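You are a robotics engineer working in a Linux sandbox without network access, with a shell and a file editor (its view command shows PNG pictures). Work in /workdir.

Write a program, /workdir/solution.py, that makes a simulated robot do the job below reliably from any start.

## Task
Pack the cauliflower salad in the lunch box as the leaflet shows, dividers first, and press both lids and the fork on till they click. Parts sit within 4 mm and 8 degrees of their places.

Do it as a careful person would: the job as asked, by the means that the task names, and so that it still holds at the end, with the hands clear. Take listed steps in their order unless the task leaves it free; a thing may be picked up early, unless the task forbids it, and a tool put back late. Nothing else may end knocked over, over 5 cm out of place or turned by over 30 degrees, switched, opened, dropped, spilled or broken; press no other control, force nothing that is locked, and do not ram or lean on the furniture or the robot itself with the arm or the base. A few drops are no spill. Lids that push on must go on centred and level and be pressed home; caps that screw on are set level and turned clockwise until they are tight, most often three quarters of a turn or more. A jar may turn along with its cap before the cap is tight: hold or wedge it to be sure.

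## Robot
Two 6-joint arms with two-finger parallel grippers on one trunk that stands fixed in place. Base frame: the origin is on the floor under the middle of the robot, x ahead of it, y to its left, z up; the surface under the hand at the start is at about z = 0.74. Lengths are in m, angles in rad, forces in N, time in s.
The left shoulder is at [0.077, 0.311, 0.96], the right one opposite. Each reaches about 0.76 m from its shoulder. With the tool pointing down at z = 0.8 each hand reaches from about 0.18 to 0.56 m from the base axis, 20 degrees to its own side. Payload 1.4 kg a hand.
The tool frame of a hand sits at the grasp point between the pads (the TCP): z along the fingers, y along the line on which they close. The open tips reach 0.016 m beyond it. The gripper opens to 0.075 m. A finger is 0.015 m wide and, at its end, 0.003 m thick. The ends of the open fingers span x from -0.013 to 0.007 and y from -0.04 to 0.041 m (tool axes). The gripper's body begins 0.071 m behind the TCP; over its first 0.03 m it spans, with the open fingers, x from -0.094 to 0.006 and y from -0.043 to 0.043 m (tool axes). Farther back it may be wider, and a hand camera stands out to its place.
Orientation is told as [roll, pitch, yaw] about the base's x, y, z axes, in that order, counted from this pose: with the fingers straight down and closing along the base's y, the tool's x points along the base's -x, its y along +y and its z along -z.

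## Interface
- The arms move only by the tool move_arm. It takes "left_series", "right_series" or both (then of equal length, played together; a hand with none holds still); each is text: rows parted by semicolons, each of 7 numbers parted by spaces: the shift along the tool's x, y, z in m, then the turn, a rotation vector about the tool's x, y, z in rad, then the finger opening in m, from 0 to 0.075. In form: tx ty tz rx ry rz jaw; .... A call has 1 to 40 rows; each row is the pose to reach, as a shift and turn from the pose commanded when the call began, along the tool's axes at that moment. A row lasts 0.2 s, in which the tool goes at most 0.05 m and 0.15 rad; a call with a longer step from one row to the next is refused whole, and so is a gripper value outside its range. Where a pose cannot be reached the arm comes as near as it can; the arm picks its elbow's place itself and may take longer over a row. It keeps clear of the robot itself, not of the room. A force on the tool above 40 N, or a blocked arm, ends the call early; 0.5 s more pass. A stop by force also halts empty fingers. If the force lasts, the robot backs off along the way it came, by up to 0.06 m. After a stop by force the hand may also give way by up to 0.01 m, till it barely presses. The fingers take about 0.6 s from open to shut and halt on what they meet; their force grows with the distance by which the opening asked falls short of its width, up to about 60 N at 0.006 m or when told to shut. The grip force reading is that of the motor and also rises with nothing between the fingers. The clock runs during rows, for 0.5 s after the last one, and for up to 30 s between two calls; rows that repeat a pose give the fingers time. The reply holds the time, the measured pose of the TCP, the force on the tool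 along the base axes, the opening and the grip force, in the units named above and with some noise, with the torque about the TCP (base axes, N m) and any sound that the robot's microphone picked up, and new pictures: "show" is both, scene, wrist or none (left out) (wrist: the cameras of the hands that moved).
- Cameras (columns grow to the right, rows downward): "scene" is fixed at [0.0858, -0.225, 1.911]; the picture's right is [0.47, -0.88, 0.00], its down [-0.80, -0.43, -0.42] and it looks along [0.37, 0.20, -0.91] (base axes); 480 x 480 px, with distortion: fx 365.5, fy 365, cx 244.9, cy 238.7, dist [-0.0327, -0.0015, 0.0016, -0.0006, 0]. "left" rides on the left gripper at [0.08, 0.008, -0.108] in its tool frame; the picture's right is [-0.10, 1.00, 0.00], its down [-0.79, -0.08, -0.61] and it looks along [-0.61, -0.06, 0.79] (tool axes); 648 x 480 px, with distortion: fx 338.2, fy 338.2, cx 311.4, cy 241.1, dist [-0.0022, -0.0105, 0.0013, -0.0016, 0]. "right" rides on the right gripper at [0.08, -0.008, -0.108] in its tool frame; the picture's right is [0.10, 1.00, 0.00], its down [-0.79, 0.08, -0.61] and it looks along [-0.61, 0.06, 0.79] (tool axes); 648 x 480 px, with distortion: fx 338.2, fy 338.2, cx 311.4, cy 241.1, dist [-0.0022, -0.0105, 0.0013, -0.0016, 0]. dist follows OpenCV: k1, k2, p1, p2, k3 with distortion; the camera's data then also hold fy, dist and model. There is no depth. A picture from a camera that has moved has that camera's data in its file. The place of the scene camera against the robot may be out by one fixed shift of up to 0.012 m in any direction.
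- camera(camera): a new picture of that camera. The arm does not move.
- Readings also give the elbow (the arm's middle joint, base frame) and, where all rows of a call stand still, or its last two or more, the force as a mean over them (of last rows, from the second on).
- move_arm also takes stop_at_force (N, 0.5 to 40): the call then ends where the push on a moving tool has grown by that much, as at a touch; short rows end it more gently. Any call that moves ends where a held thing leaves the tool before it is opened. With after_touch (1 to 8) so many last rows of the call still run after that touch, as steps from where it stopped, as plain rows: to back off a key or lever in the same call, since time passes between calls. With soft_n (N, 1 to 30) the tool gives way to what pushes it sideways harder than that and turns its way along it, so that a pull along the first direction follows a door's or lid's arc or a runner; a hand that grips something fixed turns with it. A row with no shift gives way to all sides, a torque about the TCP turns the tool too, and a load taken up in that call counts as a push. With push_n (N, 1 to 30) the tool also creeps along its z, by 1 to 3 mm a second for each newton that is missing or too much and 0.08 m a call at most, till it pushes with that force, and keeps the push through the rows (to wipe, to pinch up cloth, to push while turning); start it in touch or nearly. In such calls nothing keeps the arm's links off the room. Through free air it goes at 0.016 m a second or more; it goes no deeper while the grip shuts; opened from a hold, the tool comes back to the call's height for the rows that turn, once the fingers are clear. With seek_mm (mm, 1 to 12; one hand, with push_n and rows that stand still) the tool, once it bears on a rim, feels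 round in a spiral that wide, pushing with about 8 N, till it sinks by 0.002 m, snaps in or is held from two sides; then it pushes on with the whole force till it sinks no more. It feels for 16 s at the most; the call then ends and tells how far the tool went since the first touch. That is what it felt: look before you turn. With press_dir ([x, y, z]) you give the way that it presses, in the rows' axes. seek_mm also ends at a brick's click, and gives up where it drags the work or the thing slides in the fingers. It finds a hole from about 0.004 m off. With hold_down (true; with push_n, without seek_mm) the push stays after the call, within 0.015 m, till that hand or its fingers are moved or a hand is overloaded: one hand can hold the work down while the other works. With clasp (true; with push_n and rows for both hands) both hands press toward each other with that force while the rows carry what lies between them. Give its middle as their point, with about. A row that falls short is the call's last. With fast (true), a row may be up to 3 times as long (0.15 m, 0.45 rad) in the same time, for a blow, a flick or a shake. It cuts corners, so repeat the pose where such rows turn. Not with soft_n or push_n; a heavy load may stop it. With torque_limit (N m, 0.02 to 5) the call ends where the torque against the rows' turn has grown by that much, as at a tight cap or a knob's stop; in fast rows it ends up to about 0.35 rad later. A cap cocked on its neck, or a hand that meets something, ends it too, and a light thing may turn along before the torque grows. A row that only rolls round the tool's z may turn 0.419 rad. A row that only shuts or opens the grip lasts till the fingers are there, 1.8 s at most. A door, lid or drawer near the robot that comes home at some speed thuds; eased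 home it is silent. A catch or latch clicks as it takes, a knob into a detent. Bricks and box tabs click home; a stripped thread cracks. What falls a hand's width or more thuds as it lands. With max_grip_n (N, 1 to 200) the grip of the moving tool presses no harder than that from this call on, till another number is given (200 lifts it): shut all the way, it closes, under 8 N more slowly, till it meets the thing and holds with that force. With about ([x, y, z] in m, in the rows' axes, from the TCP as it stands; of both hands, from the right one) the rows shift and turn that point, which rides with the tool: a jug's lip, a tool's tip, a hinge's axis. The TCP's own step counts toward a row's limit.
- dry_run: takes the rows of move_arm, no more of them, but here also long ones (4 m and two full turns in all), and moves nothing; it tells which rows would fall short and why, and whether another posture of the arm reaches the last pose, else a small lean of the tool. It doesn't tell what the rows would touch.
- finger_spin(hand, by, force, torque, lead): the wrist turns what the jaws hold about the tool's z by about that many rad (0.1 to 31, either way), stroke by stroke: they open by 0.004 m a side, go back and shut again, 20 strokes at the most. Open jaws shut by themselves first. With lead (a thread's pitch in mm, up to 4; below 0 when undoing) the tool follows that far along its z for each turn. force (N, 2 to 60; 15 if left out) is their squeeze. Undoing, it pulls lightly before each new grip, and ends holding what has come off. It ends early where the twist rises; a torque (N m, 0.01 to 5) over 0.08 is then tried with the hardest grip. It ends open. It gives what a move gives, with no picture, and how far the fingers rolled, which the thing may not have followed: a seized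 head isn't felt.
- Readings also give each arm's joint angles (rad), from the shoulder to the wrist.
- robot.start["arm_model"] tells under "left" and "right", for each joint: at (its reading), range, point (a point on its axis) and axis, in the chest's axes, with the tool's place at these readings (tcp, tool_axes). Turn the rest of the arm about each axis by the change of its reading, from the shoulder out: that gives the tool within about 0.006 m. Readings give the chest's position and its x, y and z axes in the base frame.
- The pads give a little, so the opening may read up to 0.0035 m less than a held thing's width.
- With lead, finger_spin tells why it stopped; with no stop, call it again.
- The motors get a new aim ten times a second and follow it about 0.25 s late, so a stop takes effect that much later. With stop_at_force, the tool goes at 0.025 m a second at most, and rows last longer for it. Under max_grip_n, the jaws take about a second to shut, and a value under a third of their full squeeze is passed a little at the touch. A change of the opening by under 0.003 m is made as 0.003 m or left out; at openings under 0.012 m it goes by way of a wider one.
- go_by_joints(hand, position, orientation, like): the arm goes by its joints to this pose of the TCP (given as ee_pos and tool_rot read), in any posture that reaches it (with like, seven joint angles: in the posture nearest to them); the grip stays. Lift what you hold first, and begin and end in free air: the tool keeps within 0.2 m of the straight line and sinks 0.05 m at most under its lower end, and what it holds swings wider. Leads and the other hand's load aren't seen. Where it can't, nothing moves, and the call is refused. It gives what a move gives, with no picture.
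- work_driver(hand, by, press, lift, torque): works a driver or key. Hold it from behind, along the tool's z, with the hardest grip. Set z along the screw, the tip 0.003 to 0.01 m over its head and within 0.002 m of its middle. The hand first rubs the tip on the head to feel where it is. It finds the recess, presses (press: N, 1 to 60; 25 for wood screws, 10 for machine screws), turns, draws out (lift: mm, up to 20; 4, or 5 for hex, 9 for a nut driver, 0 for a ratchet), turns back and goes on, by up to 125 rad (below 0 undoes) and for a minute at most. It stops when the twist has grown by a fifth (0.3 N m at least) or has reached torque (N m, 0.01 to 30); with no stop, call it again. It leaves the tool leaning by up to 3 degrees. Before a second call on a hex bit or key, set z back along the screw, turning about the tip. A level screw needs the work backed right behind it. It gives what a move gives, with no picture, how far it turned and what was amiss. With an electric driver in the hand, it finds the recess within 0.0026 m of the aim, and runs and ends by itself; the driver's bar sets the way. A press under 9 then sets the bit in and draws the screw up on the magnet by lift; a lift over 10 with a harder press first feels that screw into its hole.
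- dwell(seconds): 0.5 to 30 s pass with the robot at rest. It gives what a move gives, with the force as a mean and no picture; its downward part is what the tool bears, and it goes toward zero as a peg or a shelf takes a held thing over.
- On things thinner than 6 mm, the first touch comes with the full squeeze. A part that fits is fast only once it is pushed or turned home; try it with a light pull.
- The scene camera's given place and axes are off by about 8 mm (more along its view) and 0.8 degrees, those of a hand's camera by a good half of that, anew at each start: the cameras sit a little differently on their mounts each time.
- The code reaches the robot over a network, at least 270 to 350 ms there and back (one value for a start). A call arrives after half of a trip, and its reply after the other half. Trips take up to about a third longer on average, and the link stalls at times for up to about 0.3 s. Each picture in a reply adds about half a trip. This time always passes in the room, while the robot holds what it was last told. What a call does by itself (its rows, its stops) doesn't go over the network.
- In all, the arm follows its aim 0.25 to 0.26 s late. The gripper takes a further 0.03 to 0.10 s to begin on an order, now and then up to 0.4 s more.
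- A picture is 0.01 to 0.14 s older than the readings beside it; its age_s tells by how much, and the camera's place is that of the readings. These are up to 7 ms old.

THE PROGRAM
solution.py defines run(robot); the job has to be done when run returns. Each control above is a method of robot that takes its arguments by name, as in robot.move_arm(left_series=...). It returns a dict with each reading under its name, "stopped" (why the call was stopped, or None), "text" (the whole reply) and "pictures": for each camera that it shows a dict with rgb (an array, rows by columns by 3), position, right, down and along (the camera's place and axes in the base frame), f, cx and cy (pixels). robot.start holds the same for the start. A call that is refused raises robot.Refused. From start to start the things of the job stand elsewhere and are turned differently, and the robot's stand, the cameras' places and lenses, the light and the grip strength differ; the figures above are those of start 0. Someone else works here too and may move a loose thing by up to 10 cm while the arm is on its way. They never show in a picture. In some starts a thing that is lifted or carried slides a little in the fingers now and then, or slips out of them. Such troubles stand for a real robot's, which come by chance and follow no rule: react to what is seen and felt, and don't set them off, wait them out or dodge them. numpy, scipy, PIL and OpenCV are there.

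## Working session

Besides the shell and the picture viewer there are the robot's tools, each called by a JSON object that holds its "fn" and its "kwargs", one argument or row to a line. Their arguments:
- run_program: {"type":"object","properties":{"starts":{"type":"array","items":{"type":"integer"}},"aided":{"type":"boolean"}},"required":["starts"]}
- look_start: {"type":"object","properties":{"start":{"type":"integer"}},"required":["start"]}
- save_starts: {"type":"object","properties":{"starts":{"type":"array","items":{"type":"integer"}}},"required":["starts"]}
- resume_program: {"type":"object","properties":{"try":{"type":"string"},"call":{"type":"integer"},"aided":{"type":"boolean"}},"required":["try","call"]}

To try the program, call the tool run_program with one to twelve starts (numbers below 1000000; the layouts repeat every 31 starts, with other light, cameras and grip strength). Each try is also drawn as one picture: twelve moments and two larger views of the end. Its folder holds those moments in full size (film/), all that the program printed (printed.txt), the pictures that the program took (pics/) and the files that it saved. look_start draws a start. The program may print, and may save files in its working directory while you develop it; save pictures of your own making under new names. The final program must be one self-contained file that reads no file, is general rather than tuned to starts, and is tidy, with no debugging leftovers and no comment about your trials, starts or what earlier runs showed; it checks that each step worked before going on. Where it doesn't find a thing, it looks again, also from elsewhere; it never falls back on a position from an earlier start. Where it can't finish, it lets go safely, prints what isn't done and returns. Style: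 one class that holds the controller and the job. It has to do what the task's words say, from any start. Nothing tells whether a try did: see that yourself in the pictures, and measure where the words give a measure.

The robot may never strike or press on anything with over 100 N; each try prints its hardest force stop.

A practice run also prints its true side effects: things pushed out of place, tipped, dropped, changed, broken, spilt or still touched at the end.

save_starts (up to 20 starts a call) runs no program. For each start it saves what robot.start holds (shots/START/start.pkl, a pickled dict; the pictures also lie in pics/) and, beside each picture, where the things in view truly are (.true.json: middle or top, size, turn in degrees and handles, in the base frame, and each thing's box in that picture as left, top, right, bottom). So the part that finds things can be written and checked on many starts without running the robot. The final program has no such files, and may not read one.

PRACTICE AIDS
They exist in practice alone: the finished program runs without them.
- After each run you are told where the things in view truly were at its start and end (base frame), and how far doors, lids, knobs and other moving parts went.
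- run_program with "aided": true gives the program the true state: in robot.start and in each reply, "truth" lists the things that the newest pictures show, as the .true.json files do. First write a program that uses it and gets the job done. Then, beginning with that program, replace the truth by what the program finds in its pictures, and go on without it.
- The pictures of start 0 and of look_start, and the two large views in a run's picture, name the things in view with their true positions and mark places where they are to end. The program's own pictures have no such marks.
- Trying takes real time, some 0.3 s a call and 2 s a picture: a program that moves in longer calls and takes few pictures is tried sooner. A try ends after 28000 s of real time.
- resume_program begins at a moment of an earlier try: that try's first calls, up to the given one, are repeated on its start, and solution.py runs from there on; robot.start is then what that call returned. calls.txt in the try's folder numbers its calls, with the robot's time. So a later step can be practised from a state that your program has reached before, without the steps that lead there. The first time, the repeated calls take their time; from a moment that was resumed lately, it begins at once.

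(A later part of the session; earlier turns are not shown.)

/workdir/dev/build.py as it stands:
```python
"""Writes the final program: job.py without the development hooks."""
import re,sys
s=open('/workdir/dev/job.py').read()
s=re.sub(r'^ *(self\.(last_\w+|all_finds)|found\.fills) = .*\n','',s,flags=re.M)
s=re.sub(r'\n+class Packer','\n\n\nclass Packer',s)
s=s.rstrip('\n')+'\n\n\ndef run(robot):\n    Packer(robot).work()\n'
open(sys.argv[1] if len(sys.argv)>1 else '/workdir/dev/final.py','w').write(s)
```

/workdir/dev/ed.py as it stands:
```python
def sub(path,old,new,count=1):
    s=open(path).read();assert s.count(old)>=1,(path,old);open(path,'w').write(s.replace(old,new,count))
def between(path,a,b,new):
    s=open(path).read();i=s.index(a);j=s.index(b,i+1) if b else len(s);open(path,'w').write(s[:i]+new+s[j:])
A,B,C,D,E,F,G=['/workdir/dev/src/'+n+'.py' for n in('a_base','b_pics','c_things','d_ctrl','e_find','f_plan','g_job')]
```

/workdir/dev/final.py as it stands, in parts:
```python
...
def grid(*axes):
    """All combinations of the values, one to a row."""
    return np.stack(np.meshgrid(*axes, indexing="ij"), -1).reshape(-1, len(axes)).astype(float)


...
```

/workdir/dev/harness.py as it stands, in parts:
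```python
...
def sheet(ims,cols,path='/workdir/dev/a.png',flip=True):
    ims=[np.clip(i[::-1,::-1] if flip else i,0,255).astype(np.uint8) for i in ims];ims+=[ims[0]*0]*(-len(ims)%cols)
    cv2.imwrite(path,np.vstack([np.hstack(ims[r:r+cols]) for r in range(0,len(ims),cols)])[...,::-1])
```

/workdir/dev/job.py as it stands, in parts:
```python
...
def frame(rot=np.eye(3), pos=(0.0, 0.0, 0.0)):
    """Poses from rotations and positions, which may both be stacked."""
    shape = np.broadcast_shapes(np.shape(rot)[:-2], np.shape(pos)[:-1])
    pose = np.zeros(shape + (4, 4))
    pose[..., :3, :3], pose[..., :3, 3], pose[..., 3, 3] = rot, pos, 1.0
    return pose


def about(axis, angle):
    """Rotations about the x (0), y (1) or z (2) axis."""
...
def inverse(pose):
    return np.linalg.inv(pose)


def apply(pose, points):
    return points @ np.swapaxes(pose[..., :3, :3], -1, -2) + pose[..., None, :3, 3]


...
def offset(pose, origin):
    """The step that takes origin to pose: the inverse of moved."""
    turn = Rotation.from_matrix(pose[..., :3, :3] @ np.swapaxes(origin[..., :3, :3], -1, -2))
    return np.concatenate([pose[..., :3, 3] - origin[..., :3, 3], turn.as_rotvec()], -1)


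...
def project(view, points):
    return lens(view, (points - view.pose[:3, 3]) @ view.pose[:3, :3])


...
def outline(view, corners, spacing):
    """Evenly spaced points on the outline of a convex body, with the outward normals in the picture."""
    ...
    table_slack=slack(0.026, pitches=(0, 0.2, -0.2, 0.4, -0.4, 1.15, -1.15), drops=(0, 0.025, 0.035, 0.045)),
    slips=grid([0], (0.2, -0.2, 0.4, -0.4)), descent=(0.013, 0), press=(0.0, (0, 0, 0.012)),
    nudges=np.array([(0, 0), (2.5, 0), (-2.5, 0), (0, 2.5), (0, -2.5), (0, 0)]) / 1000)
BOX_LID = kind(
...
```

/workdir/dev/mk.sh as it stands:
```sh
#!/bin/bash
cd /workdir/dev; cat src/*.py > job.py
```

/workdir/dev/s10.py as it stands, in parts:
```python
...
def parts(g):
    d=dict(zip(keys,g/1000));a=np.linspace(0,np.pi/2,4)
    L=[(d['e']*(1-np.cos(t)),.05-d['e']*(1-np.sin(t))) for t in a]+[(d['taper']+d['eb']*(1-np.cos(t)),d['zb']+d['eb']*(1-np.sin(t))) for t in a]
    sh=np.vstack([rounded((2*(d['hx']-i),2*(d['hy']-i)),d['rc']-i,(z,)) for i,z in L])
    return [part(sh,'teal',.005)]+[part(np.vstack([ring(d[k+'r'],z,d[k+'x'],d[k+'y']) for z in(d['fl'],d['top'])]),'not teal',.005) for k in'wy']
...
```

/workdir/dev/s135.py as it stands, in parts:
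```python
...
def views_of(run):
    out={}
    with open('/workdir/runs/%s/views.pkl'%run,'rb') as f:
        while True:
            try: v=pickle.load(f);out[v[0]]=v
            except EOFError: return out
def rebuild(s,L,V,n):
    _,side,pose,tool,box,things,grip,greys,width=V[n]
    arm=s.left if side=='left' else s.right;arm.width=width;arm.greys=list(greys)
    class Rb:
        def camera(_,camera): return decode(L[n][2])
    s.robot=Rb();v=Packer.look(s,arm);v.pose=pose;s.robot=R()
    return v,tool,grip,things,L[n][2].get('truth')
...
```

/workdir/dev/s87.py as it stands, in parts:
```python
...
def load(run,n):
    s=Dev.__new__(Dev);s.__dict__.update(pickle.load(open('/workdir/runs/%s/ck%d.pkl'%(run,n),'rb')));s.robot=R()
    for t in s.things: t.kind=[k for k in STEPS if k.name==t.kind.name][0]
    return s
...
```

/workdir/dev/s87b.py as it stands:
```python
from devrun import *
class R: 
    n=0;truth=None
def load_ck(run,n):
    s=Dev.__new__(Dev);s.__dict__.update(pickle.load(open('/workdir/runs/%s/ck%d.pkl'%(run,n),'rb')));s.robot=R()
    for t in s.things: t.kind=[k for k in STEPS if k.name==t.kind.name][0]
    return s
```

```bash
cd /workdir/dev; sed -n 36,52p ../runs/056_start221/dev.txt | cut -c1-170; echo; sed -n 143,172p ../runs/056_start225/dev.txt | cut -c1-150; echo; sed -n 45,56p ../runs/056_start218/dev.txt | cut -c1-150; echo;  sed -n 160,172p ../runs/056_start171/dev.txt | cut -c1-150; echo; sed -n 111,128p ../runs/056_start228/dev.txt | cut -c1-150
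```

```text
195   down [2.9, -2.4, 2.2] [-1.1, 0.6, -0.2] att [-86.0, 15.0, 12.0] F [-6.0, 4.0, 1.0]
196   let go est[-0.4, 0.3, 2.8] t1 F [-7.0, 4.0, 1.0]
199   confirm floret 1 sc0.87 seen1.00 d [-2.0, 0.5, -0.0] est[-2.0, 0.7, -0.0] t0 TRUE[-1.4, 0.7, 0.3] t0
199 PICK floret [0.424 0.297] left cost2.5 direct
201   confirm floret 1 sc0.86 seen0.94 d [-0.4, -0.1, -0.0] e[0.6, 1.3, -0.7] t0/0
   ! 202 move_arm ["left hand out of reach, approached as far as the arm can: row 1 (row 1: the arm can't take that pose from this posture; short by 0.0 m and 0.052 rad)"
210   down [-0.7, 0.2, -0.8] [-1.1, 0.1, 0.7] att [-0.0, 7.0, -11.0] F [7.0, 1.0, -2.0]
214   grip sc0.68 seen0.72 w 36.0 d [0.3, -0.0, 0.2] [-0.0, -0.0, 0.0] e[-0.4, 0.7, -0.1] t0/2
   ! 218 move_arm ['stopped in row 4 (left hand): the held thing left the tool; the commanded pose is now the measured one']
221   PUT FAILED
221 STUDY floret [0.362 0.032]
227   admit [('floret', 0.68), ('floret', 0.67), ('floret', 0.65)] []
227   admit [('floret', 0.46), ('floret', 0.57), ('floret', 0.57), ('floret', 0.4), ('floret', 0.24), ('floret', 0.32), ('floret', 0.35), ('floret', 0.24), ('floret', 0.2
227   studied [0.14, 0.11, 0.1, 0.07, 0.05, 0.06, 0.07, 0.06, 0.08] est[-6.9, 0.1, 0.2] t0 TRUE[-6.6, 0.4, 0.3] t0
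227 PICK floret [0.352 0.029] right cost5.9 direct
230   confirm floret 1 sc0.90 seen0.64 d [0.8, 0.3, 0.1] est[-6.1, 0.4, 0.3] t0 TRUE[-5.8, 1.0, 0.3] t0
239   down [0.9, -1.0, 0.5] [0.1, 0.1, 0.0] att [19.0, 15.0, 26.0] F [-0.0, -2.0, 3.0]

576 PICK dressing pot lid [0.346 0.141] right cost0.8 direct
580   confirm dressing 1 sc0.98 seen1.00 d [0.2, -1.0, 0.6] e[-0.3, -1.0, 0.1] t0/0
590   down [-0.7, -1.2, -3.0] [0.3, -0.5, 0.1] att [165.0, -7.0, 0.0] F [1.0, 3.0, 1.0]
595   grip sc0.89 seen0.72 w 51.2 d [0.7, 0.1, -0.5] [0.0, -0.2, -0.0] e[-0.1, -1.2, 0.6] t0/1
609   down [-1.4, 0.1, 0.7] [0.1, 0.3, -0.2] att [-78.0, -8.0, -0.0] F [-4.0, -1.0, 3.0]
610   grip sc0.80 seen0.68 w 51.2 d [-1.0, 0.2, -1.1] [0.0, 10.8, 0.0] e[1.2, -2.9, 0.6] t10/0
611   PUT FAILED
614   grip sc0.83 seen0.77 w 51.2 d [-0.7, -0.1, 3.0] [-0.0, -22.9, 0.0] e[-0.3, -1.4, -2.5] t22/11
617   grip sc0.97 seen0.77 w 51.2 d [-0.7, -0.2, 0.9] [0.0, 0.1, -0.0] e[0.5, -0.5, -3.1] t0/12
631   down [0.4, 0.4, 0.1] [0.7, 0.1, 0.4] att [-78.0, -20.0, -0.0] F [-1.0, 0.0, 2.0]
632   grip sc0.81 seen0.70 w 51.2 d [-0.5, 0.3, -2.1] [0.0, 11.6, -0.0] e[0.8, -2.8, -2.0] t11/6
633   PUT FAILED
637   grip sc0.94 seen0.70 w 51.2 d [2.4, -0.1, -2.0] [0.0, -1.1, 0.0] e[0.1, -0.8, 1.9] t10/5
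645   down [-0.4, -1.6, -1.8] [0.7, 1.2, 0.5] att [165.0, -21.0, 0.0] F [0.0, 1.0, 2.0]
647 STUDY dressing pot lid [0.349 0.14 ]
655   studied [0.98] e[-0.8, -0.0, 0.4] t0/0
655 PICK dressing pot lid [0.345 0.14 ] right cost0.6 direct
659   confirm dressing 1 sc0.97 seen1.00 d [-0.1, -0.3, 0.1] e[-0.9, -0.3, 0.5] t0/0
669   down [0.3, 1.2, -1.1] [0.4, 0.0, -0.3] att [165.0, -7.0, 0.0] F [-2.0, -5.0, 1.0]
673   grip sc0.97 seen0.74 w 51.2 d [1.1, 0.2, -0.3] [0.0, -0.0, -0.0] e[0.5, -2.2, -0.3] t0/0
683   down [-0.5, -0.1, 0.7] [-0.2, -0.1, 0.6] att [117.0, -7.0, -0.0] F [-1.0, -1.0, 4.0]
684   grip sc0.76 seen0.72 w 51.2 d [-0.7, 0.2, -1.4] [0.0, 11.4, 0.0] e[-0.5, -1.1, 1.1] t11/0
685   PUT FAILED
687   grip sc0.75 seen0.76 w 51.2 d [0.6, -0.2, 1.3] [-0.0, -11.6, 0.0] e[1.6, -2.2, 0.9] t11/12
689   grip sc0.98 seen0.75 w 51.2 d [0.1, -0.0, 0.0] [-0.0, 0.2, -0.0] e[0.8, -2.0, 0.3] t0/0
699   down [2.7, 0.2, 4.5] [-0.5, -0.7, -0.1] att [117.0, -7.0, -0.0] F [3.0, 2.0, 5.0]
705   grip sc0.86 seen0.74 w 51.5 d [-0.9, 0.5, -2.2] [-0.0, -0.3, -0.0] e[0.2, -2.4, -0.0] t0/5
710   grip sc0.84 seen0.74 w 51.5 d [-0.7, 0.3, 0.3] [0.0, 0.2, -0.0] e[-0.6, -1.7, -0.9] t1/6
715   grip sc0.90 seen0.73 w 51.5 d [-0.5, 0.1, 0.4] [0.0, 0.5, -0.0] e[-0.4, -1.6, -0.8] t2/5
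717   down [-0.6, -1.0, 3.0] [-0.6, 0.1, 0.3] att [117.0, -7.0, 0.0] F [-2.0, 0.0, 6.0]

225   confirm floret 1 sc0.95 seen0.64 d [1.3, -0.7, 0.0] est[1.3, -0.6, 0.0] t0 TRUE[2.8, 0.2, 0.3] t0
225 PICK floret [0.519 0.527] left cost2.4 direct
228   confirm floret 1 sc0.98 seen1.00 d [1.4, 1.2, 0.1] e[2.3, 1.5, -0.4] t0/0
236   down [-1.6, -0.3, -1.0] [0.9, 0.3, 0.2] att [135.0, -7.0, 0.0] F [0.0, 0.0, 2.0]
238   PUT FAILED
238   PUT FAILED
241   grip sc0.80 seen0.70 w 37.2 d [-0.1, -0.0, -0.1] [-0.0, -0.0, -0.0] e[-2.8, 0.2, -0.4] t0/1
250   down [0.1, -0.1, 0.2] [-0.2, -0.3, 0.5] att [15.0, -7.0, -0.0] F [-1.0, 2.0, 4.0]
252 STUDY floret [ 0.327 -0.1  ]
259   studied [0.92] e[-0.9, -1.8, 0.4] t0/0
259 PICK floret [0.36  0.513] left cost2.4 direct
262   confirm floret 1 sc0.95 seen1.00 d [-0.7, 0.2, 0.1] e[-1.0, -0.7, 0.2] t0/0

675   down [0.8, -1.5, 0.3] [-0.8, -0.1, -0.2] att [-135.0, -8.0, 0.0] F [1.0, -1.0, 4.0]
678   confirm dressing 1 sc0.98 seen1.00 d [-0.4, -2.1, 0.8] e[1.8, 2.9, 1.0] t0/0
678 PICK dressing pot [0.448 0.038] right cost4.5 direct
682   confirm dressing 1 sc0.95 seen1.00 d [-2.2, -1.1, 0.5] e[-0.4, 1.8, 1.6] t0/0
689   down [-0.5, -1.2, -2.5] [0.5, -0.2, 0.4] att [-30.0, 37.0, 0.0] F [1.0, 1.0, 2.0]
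691   PUT FAILED
691   PUT FAILED
693   grip sc0.43 seen0.50 w 44.5 d [1.5, 0.1, 0.5] [0.0, -0.0, -0.0] e[-1.0, 0.6, 0.6] t0/1
699   down [0.6, 0.7, 1.7] [-0.4, 0.1, 0.1] att [-0.0, 37.0, 0.0] F [0.0, 1.0, 2.0]
701 STUDY dressing pot [0.448 0.04 ]
708   studied [0.99] e[0.9, 0.5, 0.1] t0/0
708 PICK dressing pot [0.451 0.041] right cost4.5 direct
711   confirm dressing 1 sc0.95 seen1.00 d [-1.7, 0.3, 0.8] e[-0.7, 0.8, 0.9] t0/0

406   PUT FAILED
408   grip sc0.83 seen0.39 w 2.0 d [-0.3, 0.1, 0.2] [-0.0, -0.1, -0.0] e[-0.6, 0.2, 3.5] t0/2
415   down [0.9, 0.5, 5.1] [-0.1, -0.2, 0.4] att [0.0, -4.0, 0.0] F [-2.0, -1.0, 7.0]
416   PUT FAILED
418   grip sc0.83 seen0.39 w 2.0 d [-0.1, 0.0, 0.1] [-0.0, -0.2, -0.0] e[0.1, 0.8, 3.0] t0/2
423   down [-0.8, -1.0, 5.0] [-0.2, 0.1, 0.0] att [0.0, -4.0, 0.0] F [-2.0, 0.0, 9.0]
424   PUT FAILED
424   PUT FAILED
424   PUT FAILED
424   PUT FAILED
424   PUT FAILED
424   PUT FAILED
424   PUT FAILED
426   grip sc0.83 seen0.39 w 2.0 d [0.0, -0.0, -0.1] [0.0, 0.1, 0.0] e[-1.4, -0.0, 3.2] t0/2
430   down [-0.1, 0.2, 4.5] [-0.3, -0.1, -0.1] att [0.0, -4.0, 0.0] F [-0.0, -0.0, 6.0]
432 STUDY divider [ 0.369 -0.14 ]
438   studied [0.93] e[1.2, -0.5, 0.1] t0/0
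438 PICK divider [ 0.372 -0.14 ] right cost0.6 direct
```

```bash
cd /workdir/dev; cat src/d_ctrl.py
```

```text
class Packer:
    """Drives the two arms and does the job."""

    def __init__(self, robot):
        self.robot = robot
        self.arms = [self.new_arm(side, robot.start) for side in ("left", "right")]
        self.left, self.right = self.arms
        self.box = None
        self.board = None
        self.room = ROBOT_BODY
        self.things = []
        self.refuted = []
        self.shunned = []
        self.sightings = []
        self.clicked = False

    # ------------------------------------------------------------------------------ moving

    @staticmethod
    def new_arm(side, reply):
        q, picture = read_joints(side, reply), reply["pictures"][side]
        axes = Rotation.from_matrix(np.c_[picture["right"], picture["down"], picture["along"]]).as_matrix()
        return Record(side=side, q=q, aim=q.copy(), lag=FRICTION_LAG.copy(), jaw=OPEN, width=OPEN, force=np.zeros(3),
                      mount=inverse(forward(side, q)) @ frame(axes, picture["position"]),
                      errors=USUAL_ERRORS.copy(), tips=None, greys=[],
                      parked=False, held=None, grip=None, slipped=False)

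    def other(self, arm):
        return self.left if arm is self.right else self.right

    @staticmethod
    def tool(arm):
        return true_tool(arm.side, arm.errors, arm.q)

    @staticmethod
    def joints(arm, tools):
        """The joint readings at which the tool truly has these poses."""
        q = backward(arm.side, inverse(stand_error(arm.side, arm.errors)) @ tools)
        return q - joint_errors(arm.errors, q - arm.errors[:6])

    def reach(self, arm, tools):
        """How far each pose keeps the joints from their limits; negative where it is out of reach."""
        q = self.joints(arm, tools)
        room = np.minimum(q + FRICTION_LAG[0] - JOINT_LOW, JOINT_HIGH - q - FRICTION_LAG[1])
        return np.nan_to_num(room.min(-1), nan=-1.0) - 0.02

    def play(self, arm, aims, jaws, **options):
        """Sends commanded joint angles as rows and takes in the reply. Tells why it stopped, if it did."""
        rows, last = [], arm.aim
        for aim, jaw in zip(aims, np.broadcast_to(jaws, len(aims))):
            step = offset(forward(arm.side, aim), forward(arm.side, last))
            count = int(max(length(step[:3]) / 0.045, length(step[3:]) / 0.135)) + 1
            rows += [(last + (aim - last) * k / count, jaw) for k in range(1, count + 1)]
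            last = aim
        for first in range(0, len(rows), 40):
            batch = rows[first:first + 40]
            steps = inverse(forward(arm.side, arm.aim)) @ forward(arm.side, np.array([aim for aim, _ in batch]))
            numbers = np.c_[offset(steps, np.eye(4)), [jaw for _, jaw in batch]]
            series = "; ".join(" ".join(f"{n:.6f}" for n in row) for row in numbers)
            reply = self.robot.move_arm(**{arm.side + "_series": series}, **options)
            arm.aim, arm.jaw = batch[-1]
            self.take_in(arm, reply)
            if reply["stopped"]:        # a stop also makes the idle arm's measured pose its commanded one
                self.other(arm).aim = read_joints(self.other(arm).side, reply)
            if reply["stopped"] or "out of reach" in reply["text"]:
                self.hold_still(arm)
                return reply["stopped"] or "out of reach"
        return None

    def hold_still(self, arm):
        """After a call that fell short, makes the arm's present pose, or one a little higher, the commanded one."""
        for back in (0, 0.02, 0.06):
            arm.aim = np.clip(arm.motor - (0, back, 0, 0, 0, 0), JOINT_LOW + 0.01 + back, JOINT_HIGH - 0.01 - back)
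            pose = forward(arm.side, arm.aim)
            heading, lean, roll = angles_of(pose).tolist()
            try:
                self.robot.go_by_joints(hand=arm.side, position=pose[:3, 3].tolist(),
                                        orientation=[roll, -lean, heading])
                break
            except self.robot.Refused:
                arm.aim = arm.motor
        self.take_in(arm, self.robot.dwell(seconds=0.5))

    def take_in(self, arm, reply):
        arm.motor = read_joints(arm.side, reply)
        arm.q = np.clip(arm.q, arm.motor - BACKLASH, arm.motor + BACKLASH)
        arm.width = reply[arm.side + "_gripper_width"]
        arm.force = np.array(reply.get(arm.side + "_mean force", reply[arm.side + "_ft_force"]))
        sounds = [row for row in reply["text"].split("\n") if row.startswith("heard")]
        self.clicked |= any("click" in sound or "snap" in sound for sound in sounds)
        if arm.held:
            pose = arm.held.pose = self.tool(arm) @ inverse(arm.grip)
            if arm.width < 0.4 * arm.held.kind.width:
                landing = min(pose[2, 3], TABLE + BOX_SIZE[2] * self.in_box(pose[:3, 3]))
                arm.held.pose = level(*pose[:2, 3], landing, yaw_of(pose))
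                arm.held.sure, arm.held, arm.slipped = False, None, True

    def follow(self, arm, goals, **options):
        """Moves through joint angles, leading each joint by the lag that its friction causes."""
        aims, anchor, way, run = [], arm.q, np.zeros(6), np.zeros(6)
        lead = np.clip(arm.aim - arm.q, *(0.8 * arm.lag))
        for goal in goals:
            step = np.where(np.abs(goal - anchor) > 0.0006, goal - anchor, 0)
            run = np.where(step * way < 0, 0, run) + step
            way = np.where(step == 0, way, np.sign(step))
            wanted = np.where(way == 0, lead, np.where(way > 0, arm.lag[1], arm.lag[0]))
            if not aims and np.abs(wanted - lead).max() > 0.01:
                aims.append(anchor + 0.1 * lead + 0.9 * wanted)
            lead, anchor = wanted, anchor + step
            aims.append(anchor + lead)
        stopped = self.play(arm, aims + aims[-1:] * 2, arm.jaw, **options)
        if not stopped:
            arm.q = np.where(np.abs(run) > 0.015, arm.motor - way * BACKLASH, arm.q)
        return stopped

    def drive(self, arm, path, **options):
        return self.follow(arm, self.joints(arm, path), **options)

    def fine_step(self, arm, goal, lever):
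        """The best change of the joints toward a pose. A joint sticks and slips in a very small
        step, so each one either stays or makes a fair step, and the others make up for it."""
        full = np.nan_to_num(self.joints(arm, goal) - arm.q) * (self.reach(arm, goal) > -0.1)
        rows = jacobian(arm.side, arm.q + full / 2) * np.array([1, 1, 0.6, lever, lever, lever])[:, None]
        best, best_cost = np.zeros(6), length(rows @ full)
        for moving in grid(*[(0, 1)] * 6)[1:].astype(bool):
            step = np.zeros(6)
            step[moving] = np.linalg.lstsq(rows[:, moving], rows @ full, rcond=None)[0]
            scatter = np.where(np.abs(step) < 0.015, 0.003, 0.0015) * moving
            cost = np.hypot(length(rows @ (full - step)), np.linalg.norm(rows * scatter))
            if cost < best_cost and np.abs(step[moving]).min() > 0.004:
                best, best_cost = step, cost
        return best

    def creep(self, arm, goal, lever=0.07, free=True, **options):
        """A short, exact move at a steady pace; lever weighs turns against shifts. In free air it
        also learns the joints' lags. Tells whether anything was left to do; after a slip nothing is."""
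        step = self.fine_step(arm, goal, lever)
        if arm.slipped or not step.any():
            return False
        stopped = self.follow(arm, arm.q + paced(step), **options)
        if free and not stopped and not self.held_up(arm, goal):
            for joint in np.nonzero(step)[0]:
                way, gain = int(step[joint] > 0), 0.6 if abs(step[joint]) > 0.015 else 0.25
                arm.lag[way, joint] += gain * np.clip(arm.aim[joint] - arm.q[joint] - arm.lag[way, joint], -0.01, 0.01)
            arm.lag = FRICTION_LAG * np.clip(arm.lag / FRICTION_LAG, 0.4, 2.0)
        return True

    def swing(self, arm, rise):
        """Lifts or lowers the tool by the shoulder alone."""
        step = np.eye(6)[1] * rise / jacobian(arm.side, arm.q)[2, 1]
        self.follow(arm, arm.q + paced(step))

    def held_up(self, arm, goal):
        """Whether the tool has stayed higher above a pose than the joints' friction can explain."""
        return self.tool(arm)[2, 3] > goal[2, 3] + 0.009

    def settle(self, arm, goal, lever=0.07, free=True):
        """Creeps till the tool is as near to the pose as it gets. Tells whether it moved at all."""
        steps = 0
        while steps < 4 and self.creep(arm, goal, lever, free):
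            steps += 1
        return steps > 0

    def set_jaw(self, arm, jaw, **options):
        self.play(arm, [arm.aim] * 3, np.clip(jaw, 0, OPEN), **options)

    # ------------------------------------------------------------------------------ keeping clear

    def solids(self, skip, shape):
        return [block for thing in self.things if thing is not skip
                for block in carried(thing.pose, getattr(thing.kind, shape))]

    def obstacles(self, skip=None):
        box = [] if self.box is None else carried(self.box, BOX_WALLS + BOX_RIBS)
        return self.room + box + self.solids(skip, "bodies")

    def screens(self, skip=None):
        return self.room + carried(self.box, BOX_WALLS + BOX_RIBS + BOX_SOCKETS) + self.solids(skip, "screens")

    @staticmethod
    def clearance(arm, tools, points, blocks, most=0.05):
        """For each tool pose the least distance of the wrist and of these points of the hand from
        the table and the solids. What is far from the fingers is less surely placed."""
        motor = wrist_motor(arm.side, tools)
        world = np.concatenate([apply(tools, points), motor], -2)
        doubt = np.r_[0.004 * ramp(-points[:, 2], 0.03, 0.06), np.full(motor.shape[-2], 0.007)]
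        least = np.minimum(world[..., 2] - TABLE, nearest(world, blocks, most + 0.007))
        return np.minimum((least - doubt).min(-1), most)

    @staticmethod
    def bulk(arm):
        """Points on the hand and its load, in the tool frame."""
        points = hand_points(max(arm.width, 0.02))
        return np.vstack([points, apply(inverse(arm.grip), arm.held.kind.edges)]) if arm.held else points

    def stretch(self, arm, start, end):
        """Tool poses from start to end: on a line, or by the joints where that is out of reach
        and nothing can spill."""
        step, turn = (0.02, 0.07) if arm.held else (0.03, 0.09)
        path, (a, b) = line(start, end, step, turn), self.joints(arm, np.array([start, end]))
        may_tilt = not (arm.held and arm.held.kind.spills)
        if self.reach(arm, path).min() < -0.015 and np.isfinite(b - a).all() and may_tilt:
            share = eased(max(len(path) / 1.25, np.abs(b - a).max() / turn))
            return true_tool(arm.side, arm.errors, a + share * (b - a))
        return path

    def route(self, arm, goal, margin):
        """Tool poses to the goal that keep the hand and its load clear, by way of two corners if need be."""
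        start, points, blocks = self.tool(arm), self.bulk(arm), self.obstacles(arm.held)
        ends = np.array([start, goal])
        spare = self.clearance(arm, ends, points, blocks) - 0.002
        detours = [[]]
        for back, rise in sorted(grid([0, 0.04, 0.08, 0.13, 0.2], [0, 0.03, 0.07]), key=length)[1:]:
            top, front = max(start[2, 3], goal[2, 3]) + rise, max(start[0, 3], goal[0, 3]) - back
            corners = [frame(end[:3, :3], (min(end[0, 3], front), end[1, 3], top)) for end in (start, goal)]
            detours += [corners, corners[:1], corners[1:]]
        best, best_room = None, -np.inf
        for corners in detours:
            stops = [start] + corners + [goal]
            path = np.vstack([self.stretch(arm, a, b) for a, b in zip(stops, stops[1:])])
            jump = np.abs(np.diff(self.joints(arm, path), axis=0)).max(initial=0)
            if self.reach(arm, path).min() < -0.015 or jump > 0.35:
                continue
            room = self.clearance(arm, path, points, blocks, margin + 0.005)
            need = np.minimum(margin, (spare + 0.15 * length(path[:, None, :3, 3] - ends[:, :3, 3])).min(1))
            if (room >= need).all():
                return path
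            if (room >= np.minimum(need, need / 2)).all() and (room - need).min() > best_room:
                best, best_room = path, (room - need).min()
        return best

    def travel(self, arm, goal, margin=0.015):
        """Goes to a pose through free air, by way of the arm's own side if need be, and with the other
        arm out of the way. Tells whether it got there."""
        self.park(self.other(arm))
        path = self.route(arm, goal, margin)
        if path is None and not arm.parked:
            self.park(arm)
            path = self.route(arm, goal, margin)
        arm.parked = arm.slipped = False
        return path is not None and not self.drive(arm, path)

    def park(self, arm):
        """Takes the arm back to its side; a load stays level."""
        sign = 1 if arm is self.left else -1
        for _ in range(3):
            if not arm.parked:
                lean, roll = angles_of(self.tool(arm))[1:] if arm.held else (0.25, 0.0)
                path = self.route(arm, frame(attitude(sign * 0.5, lean, roll), (0.31, sign * 0.46, 0.98)), 0.03)
                if path is None:
                    self.rise(arm, 0.03)
                else:
                    arm.parked = not self.drive(arm, path)

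    @staticmethod
    def above(arm, tool, height, plumb=False):
        """Poses at these heights over a pose of the tool. Unless the way is to be plumb, empty fingers
        first slide in their own plane, past what is between them."""
        across = tool[:3, 1]
        slant = np.zeros(3) if arm.held or plumb else across * (1, 1, 0) * across[2] / (across[2] ** 2 - 1)
        return frame(pos=np.multiply.outer(height, UP) + np.multiply.outer(np.minimum(height, 0.025), slant)) @ tool

    def rise(self, arm, height=HOVER, plumb=False):
        """Lifts the tool: by the shoulder alone where the straight way out from among the things is out of reach."""
        start = self.tool(arm)
        path = self.above(arm, start, line(start, raised(start, height), step=0.008)[:, 2, 3] - start[2, 3], plumb)
        path = path[np.logical_and.accumulate(self.reach(arm, path) > -0.02)]
        if len(path):
            self.drive(arm, path)
        rest = min(start[2, 3] + height, TABLE + 0.17) - self.tool(arm)[2, 3]
        if rest > height / 2 > len(path) * 0.008:
            self.swing(arm, rest)

    # ------------------------------------------------------------------------------ looking

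    def look(self, arm):
        """A picture from the arm's camera, with its colours balanced on the gripper's grey."""
        picture = self.robot.camera(camera=arm.side)["pictures"][arm.side]
        view = Record(arm=arm, q=arm.q, pose=self.camera_pose(arm, arm.errors, arm.q), colours={},
                      image=picture["rgb"].astype(np.float32), centre=np.array([picture["cx"], picture["cy"]]),
                      focal=np.array([picture["f"], picture.get("fy", picture["f"])]),
                      dist=np.array(picture.get("dist", np.zeros(5))))
        gripper = gripper_mask(view, true_mount(arm.mount, arm.errors), arm.width)
        view.gripper = np.float32(cv2.dilate(gripper, disc(10 if arm.tips is None else 2)))
        if len(arm.greys) < 20:
            arm.greys.append(grey_of(view.image[cv2.erode(gripper, disc(20)) > 0]))
        gain = GRIPPER_GREY / np.mean(arm.greys, 0)
        view.ceiling = 255 * gain.min()
        view.image = np.float32(np.minimum(view.image * gain, view.ceiling))
        return view

    @staticmethod
    def camera_pose(arm, errors, q):
        return true_tool(arm.side, errors, q) @ true_mount(arm.mount, errors)

    def viewpoints(self, arm, target, ranges, margin, rolls=(0.0,), depression=0.33):
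        """Free tool poses from which the target shows in the part of the picture that the gripper leaves free."""
        bearing = np.arctan2(*(target - SHOULDER[arm.side])[1::-1])
        headings, leans = bearing + np.arange(-1.2, 1.21, 0.2), np.arange(-0.15, 0.8, 0.15)
        heading, lean, roll, far = grid(headings, leans, rolls, ranges).T
        mount = true_mount(arm.mount, arm.errors)
        aim = mount[:3, 3] + far[:, None] * (mount[:3, :3] @ unit(np.array([0, -depression, 1])))
        rot = attitude(heading, lean, roll)
        tools = frame(rot, target - np.einsum("nij,nj->ni", rot, aim))
        tools = tools[self.reach(arm, tools) > 0.03]
        return tools[self.clearance(arm, tools, hand_points(OPEN), self.obstacles(), margin + 0.01) > margin]

    def look_at(self, arm, target, far, lean, turn, margin=0.02):
        """Takes a picture of a place from about that far, with about that lean and turn of the hand."""
        tools = self.viewpoints(arm, target, far * np.array([1, 1.15, 1.35]), margin)
        heading = turn + 0.7 * np.arctan2(*(target - SHOULDER[arm.side])[1::-1])
        cost = [length((angles_of(tool)[:2] - (heading, lean)) * (0.5, 1))
                + 4 * abs(length((tool @ arm.mount)[:3, 3] - target) - far) for tool in tools]
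        for index in np.argsort(cost)[:6]:
            if self.travel(arm, tools[index], margin):
                return self.look(arm)
        return None

    # ------------------------------------------------------------------------------ calibration

    def find_box(self, view):
        """The box by this view alone. At first sight its rings have to show which way round it stands."""
        best = None
        for guess in box_guesses(view):
            for turn in (0, np.pi) if self.box is None else (np.pi * (self.box[0, 0] < 0),):
                found = self.fit_box(view, guess @ level(0, 0, 0, turn))
                rings = fit([view], found.pose, BOX_RINGS, [1e-4] * 6, (3,))
                if found.seen > 0.4 and found.share > (best.share if best else 0.75):
                    best = found if self.box is not None or rings.share > 0.7 and rings.visible > 12 else best
            if best and best.share > 0.87:
                break
        return best

    @staticmethod
    def fit_box(view, guess):
        spread = [0.02] * 3 + [0.07] * 3
        rough = fit([view], guess, [BOX_SHELL], spread, (60, 40, 25, 12, 6)).pose
        return fit([view], rough, [BOX_SHELL] + BOX_RINGS, spread, (5, 3, 3))

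    def add_sighting(self, view, found):
        """Keeps where a camera saw the box, weighted by the fit and by the play of the joints. One
        that disagrees with the others shows that the box was moved, or else is thrown away."""
        play = jacobian(view.arm.side, view.q, found.pose[:3, 3]) * 0.0014
        weight = np.linalg.cholesky(np.linalg.inv(2 * np.linalg.inv(found.information) + play @ play.T)).T
        stay = self.sightings[-1].stay if self.sightings else 0
        sighting = Record(view=view, box=inverse(view.pose) @ found.pose, weight=weight, stay=stay, guess=found.pose)
        before = [arm.errors for arm in self.arms], self.box
        self.sightings.append(sighting)
        for _ in self.sightings[-2:]:
            if self.solve_errors() < 6:
                return True
            (self.left.errors, self.right.errors), self.box = before
            sighting.stay += 1
        self.sightings.pop()
        return False

    def solve_errors(self):
        """Finds the arms' errors that agree with all sightings of the box, which may have been moved
        between stays, and with the fingertips' places in the pictures. Tells the last misfit."""
        size = len(USUAL_ERRORS)
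        firsts = {sighting.stay: sighting.guess for sighting in self.sightings}

        def misfits(x):
            out, stays = [], x[2 * size:].reshape(-1, 3)
            boxes = frame(about(2, stays[:, 2]), np.c_[stays[:, :2], np.full(len(stays), TABLE)])
            for arm, errors in zip(self.arms, x[:2 * size].reshape(2, -1)):
                own = [s for s in self.sightings if s.view.arm is arm]
                out.append((errors - USUAL_ERRORS) / ERROR_SPREAD)
                if own:
                    cameras = self.camera_pose(arm, errors, np.array([s.view.q for s in own]))
                    gaps = offset(cameras @ np.array([s.box for s in own]), boxes[[s.stay for s in own]])
                    for sighting, gap in zip(own, gaps):
                        sighting.misfit = sighting.weight @ gap
                        out.append(sighting.misfit)
                if arm.tips is not None:
                    tips = (FINGERTIP + (0, OPEN / 2, 0)) * np.array([[1, -1, 1], [1, 1, 1]])
                    pixels = lens(own[0].view, apply(inverse(true_mount(arm.mount, errors)), tips))
                    out.append((pixels - arm.tips).ravel() / 0.4)
            return np.concatenate(out)

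        start = np.r_[self.left.errors, self.right.errors, np.ravel([(*p[:2, 3], yaw_of(p)) for p in firsts.values()])]
        result = least_squares(misfits, start, loss="soft_l1", f_scale=3, x_scale=0.01, ftol=1e-4, max_nfev=25)
        self.left.errors, self.right.errors = result.x[:2 * size].reshape(2, -1)
        self.box = level(*result.x[-3:-1], TABLE, result.x[-1])
        for sighting in self.sightings:
            sighting.view.pose = self.camera_pose(sighting.view.arm, sighting.view.arm.errors, sighting.view.q)
        return np.abs(self.sightings[-1].misfit).max()

    def calibrate(self, arm, count=12):
        """Looks at the box from postures that differ as much as they can."""
        visited, views = [], []
        for _ in range(count + 6):
            margin = 0.06 if len(views) < 2 else 0.03
            tools = self.viewpoints(arm, self.box[:3, 3] + 0.025 * UP, (0.23, 0.27, 0.32), margin,
                                    (-0.45, -0.2, 0, 0.2, 0.45))
            q = self.joints(arm, tools)
            spread = length(q[:, None] - np.array(visited)).min(1) if views else -length(q - np.median(q, 0))
            if visited and not views:
                spread[length(q[:, None] - np.array(visited)).min(1) < 0.3] = -np.inf
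            visited.append(q[spread.argmax()])
            if not self.travel(arm, tools[spread.argmax()], margin):
                continue
            view = self.look(arm)
            found = self.fit_box(view, self.box)
            if found.share < 0.75 or found.seen < 0.4:
                found = self.find_box(view)
            if found and self.add_sighting(view, found):
                views.append(view)
            if len(views) == count:
                break
        arm.tips = fingertip_pixels(views)
        self.solve_errors()

    def locate_box(self):
        """First sight of the box, and a cautious guess at the leaflet behind it."""
        for y, lean in grid((-0.06, 0.06, -0.2), (0.3, 0.5, 0.12)):
            self.travel(self.right, frame(attitude(0.2, lean), (0.37, y, 1.0)))
            view = self.look(self.right)
            found = self.find_box(view)
            if found and self.add_sighting(view, found):
                (x, y), self.sightings = self.box[:2, 3], []
                self.room = ROBOT_BODY + [solid(frame(about(1, 0.15), (x + 0.15, y, TABLE)), (0.1, 2.0, 0.6)),
                                          solid(shift(x, y, TABLE), (1.0, 2.0, 0.05))]
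                return
        raise RuntimeError("the lunch box was not found")
```

```bash
cd /workdir/dev; cat > s180.py <<'E'
from s135 import *
import re,glob
run=sys.argv[1];L=load('/workdir/runs/'+run);V=views_of(run)
ns=[int(n) for n in sys.argv[2:]]
ck=max(c for c in [int(re.search(r'ck(\d+)',f).group(1)) for f in glob.glob('/workdir/runs/%s/ck*.pkl'%run)] if c<ns[0])
s=load_ck(run,ck);ims=[]
for n in ns:
    v,tool,grip,things,T=rebuild(s,L,V,n);im=np.ascontiguousarray(np.clip(v.image,0,255).astype(np.uint8));Z=2
    big=cv2.resize(im[60:300,170:490],None,fx=Z,fy=Z,interpolation=cv2.INTER_CUBIC)
    for sw,c in ((0,(255,0,0)),(.2,(0,0,255)),(-.2,None),(.4,None),(-.4,None)):
        guess=tool@frame(about(1,sw),PAD)@frame(pos=-PAD)@inverse(grip)
        f=fit([v],guess,POT_LID.held_parts,[0.003,0.0007,0.003,0.005,.03,0.005],(20,12,6,4),axes=tool[:3,:3])
        d=offset(inverse(tool)@f.pose,inverse(grip));print(n,sw,'sh%.2f'%f.share,mm(d[:3]),dg(d[3:]))
        if c:
            pts,_=outline(v,apply(f.pose,POT_LID.parts[0].corners),0.003)
            for u in project(v,pts): cv2.circle(big,tuple(np.int32(np.rint((u-(170,60)+.5)*Z))),1,c,-1)
    ims.append(big)
sheet(ims,2)
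E
OMP_NUM_THREADS=1 python s180.py 056_start225 595 610 614 684
```

```text
595 0 sh0.89 [0.7, 0.1, -0.5] [0.0, -0.2, -0.0]
595 0.2 sh0.58 [2.3, -0.1, -2.9] [-0.0, 10.1, -0.0]
595 -0.2 sh0.95 [-1.6, -0.1, 2.2] [-0.0, -11.2, -0.0]
595 0.4 sh0.33 [3.3, -0.2, -0.5] [-0.0, 22.6, 0.0]
595 -0.4 sh0.79 [-2.8, 0.0, 2.5] [0.0, -22.7, -0.0]
610 0 sh0.69 [-3.7, 0.3, 2.8] [0.0, 1.0, -0.0]
610 0.2 sh0.95 [-1.0, 0.2, -1.1] [0.0, 10.8, 0.0]
610 -0.2 sh0.61 [-4.6, 0.1, 4.1] [-0.0, -11.1, -0.0]
610 0.4 sh0.36 [2.3, -0.0, -2.5] [-0.0, 21.8, 0.0]
610 -0.4 sh0.51 [-5.0, 0.1, -1.4] [0.0, -22.7, 0.0]
614 0 sh0.70 [2.3, -0.1, -1.4] [-0.0, -1.5, 0.0]
614 0.2 sh0.35 [2.8, 0.0, -2.3] [-0.0, 10.3, 0.0]
614 -0.2 sh0.93 [1.0, -0.1, 1.1] [-0.0, -11.5, 0.0]
614 0.4 sh0.12 [4.4, -0.1, 0.5] [-0.0, 22.5, 0.0]
614 -0.4 sh0.98 [-0.7, -0.1, 3.0] [-0.0, -22.9, 0.0]
684 0 sh0.62 [-2.5, 0.1, 2.0] [0.0, 0.6, 0.0]
684 0.2 sh0.91 [-0.7, 0.2, -1.4] [0.0, 11.4, 0.0]
684 -0.2 sh0.58 [-4.4, 0.1, 4.0] [0.0, -11.2, -0.0]
684 0.4 sh0.50 [2.5, -0.1, -2.9] [-0.0, 21.8, -0.0]
684 -0.4 sh0.48 [-5.0, 0.3, -1.5] [0.0, -22.8, 0.0]
```

View /workdir/dev/a.png

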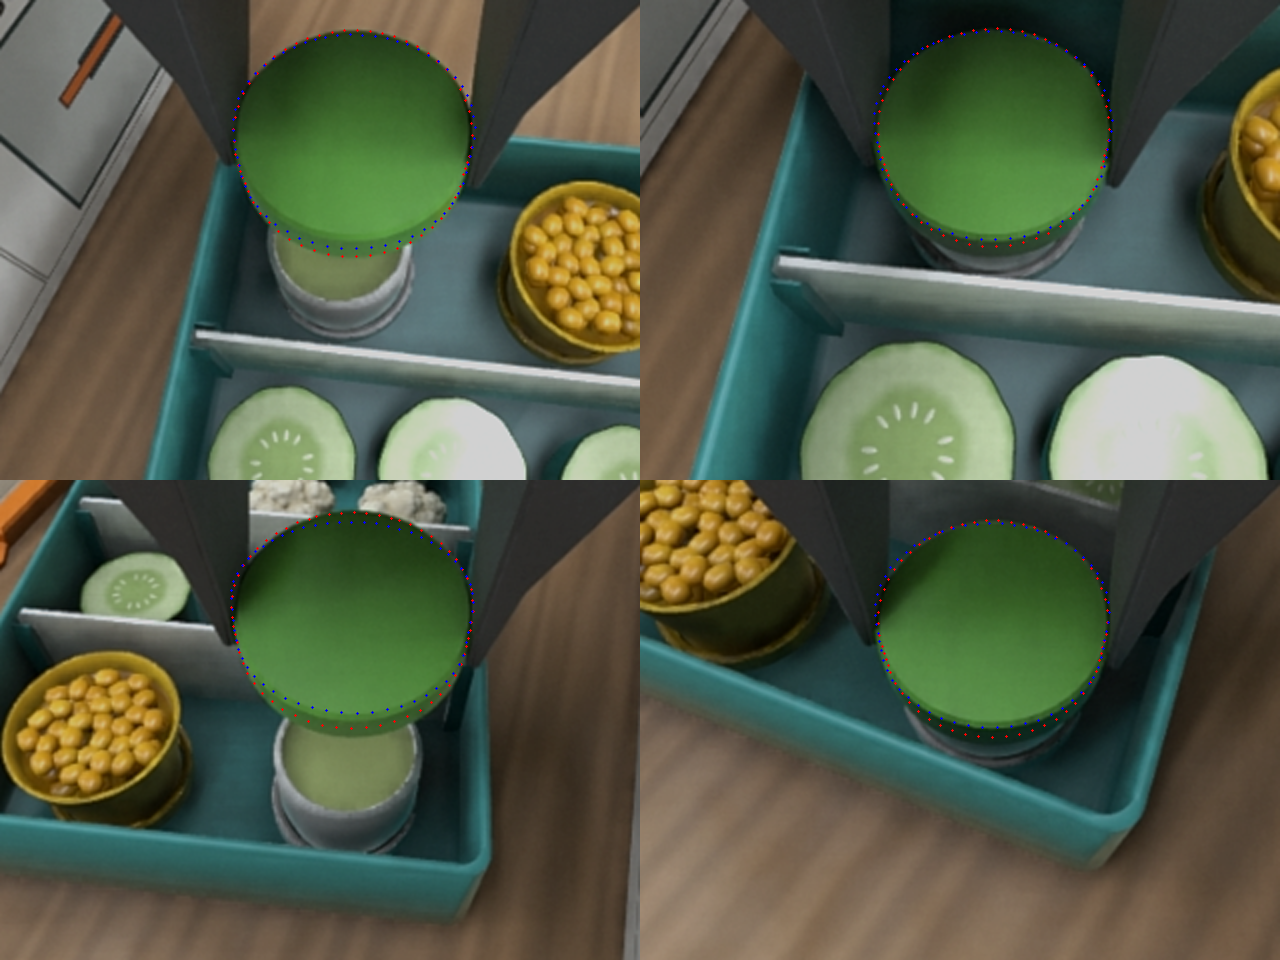

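```bash
cd /workdir/dev; cat > s181.py <<'E'
import re,glob,os
n=0
for d in sorted(glob.glob('/workdir/runs/0[345][0-9]_*')):
    f=d+'/dev.txt'
    f=f if os.path.exists(f) else d+'/printed.txt'
    if not os.path.exists(f): continue
    on=False;prev=''
    for r in open(f):
        if 'PICK ' in r and 'FAILED' not in r: on='pot lid' in r
        if on:
            m=re.search(r'grip sc([\d.]+) .* d \[.*?\] \[(.*?), (.*?), (.*?)\].* t(\d+)/(\d+)',r)
            if m:
                home=' down ' in prev and int(r.split()[0])-int(prev.split()[0])<=6 and abs(float(re.search(r'down \[.*?, .*?, (.*?)\]',prev).group(1)))<5.5 and int(r.split()[0])-int(prev.split()[0])<=3
                n+=home
                if abs(float(m.group(3)))>7 or home and int(m.group(6))>4: print(os.path.basename(d),r.split()[0],'HOME' if home else '    ',m.group(1),m.group(3),'est',m.group(5),'true',m.group(6))
        prev=r
print(n)
E
python s181.py
```

```text
038_start62 709 HOME 0.78 11.2 est 10 true 0
038_start62 713      0.79 -11.6 est 11 true 11
038_start65 1014      0.74 11.0 est 11 true 179
038_start65 1017      0.81 -22.4 est 11 true 178
038_start65 1076      0.47 -10.9 est 10 true 180
038_start65 1118 HOME 0.70 0.2 est 1 true 180
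038_start65 1311 HOME 0.61 -0.7 est 0 true 180
038_start68 675 HOME 0.75 11.0 est 10 true 1
038_start68 680      0.80 -22.7 est 11 true 1
039_start15 589 HOME 0.73 11.3 est 11 true 0
039_start16 895      0.52 -11.0 est 12 true 10
046_start129 707 HOME 0.70 11.4 est 10 true 1
046_start129 711      0.64 -11.8 est 12 true 11
046_start129 726 HOME 0.77 11.3 est 12 true 2
046_start129 729      0.82 -11.7 est 0 true 1
049_start155 736 HOME 0.75 11.0 est 11 true 1
049_start155 740      0.78 -11.7 est 11 true 11
049_start160 629 HOME 0.71 11.6 est 10 true 0
049_start160 633      0.65 -11.6 est 11 true 11
049_start160 644 HOME 0.76 11.4 est 11 true 1
049_start160 647      0.79 -11.8 est 0 true 1
055_start217 664 HOME 0.72 11.0 est 10 true 1
055_start217 668      0.79 -11.8 est 12 true 11
055_start217 685 HOME 0.67 11.2 est 11 true 0
055_start217 688      0.82 -11.8 est 0 true 0
056_start225 610 HOME 0.80 10.8 est 10 true 0
056_start225 614      0.83 -22.9 est 22 true 11
056_start225 632 HOME 0.81 11.6 est 11 true 6
056_start225 684 HOME 0.76 11.4 est 11 true 0
056_start225 687      0.75 -11.6 est 11 true 12
056_start233 709 HOME 0.39 0.8 est 0 true 6
51
```

```bash
cd /workdir/dev; cat > e_.py <<'E'
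from ed import *
sub(C,'''    slips=grid([0], (0.2, -0.2, 0.4, -0.4)), descent=(0.013, 0), press=(0.0, (0, 0, 0.012)),
''','''    slips=grid([0], (-0.2, -0.4, 0.4)),     # with its wall in shadow it looks as if it had swung by 0.2
    descent=(0.013, 0), press=(0.0, (0, 0, 0.012)),
''')
E
python e_.py; ./mk.sh; cat sol_job.py; cp sol_job.py ../solution.py; python build.py; wc -l final.py; awk 'length>120' final.py
```

```text
import sys; sys.path.insert(0,'/workdir/dev')
from devrun import *
def run(robot): hushed(robot)
2100 final.py
```

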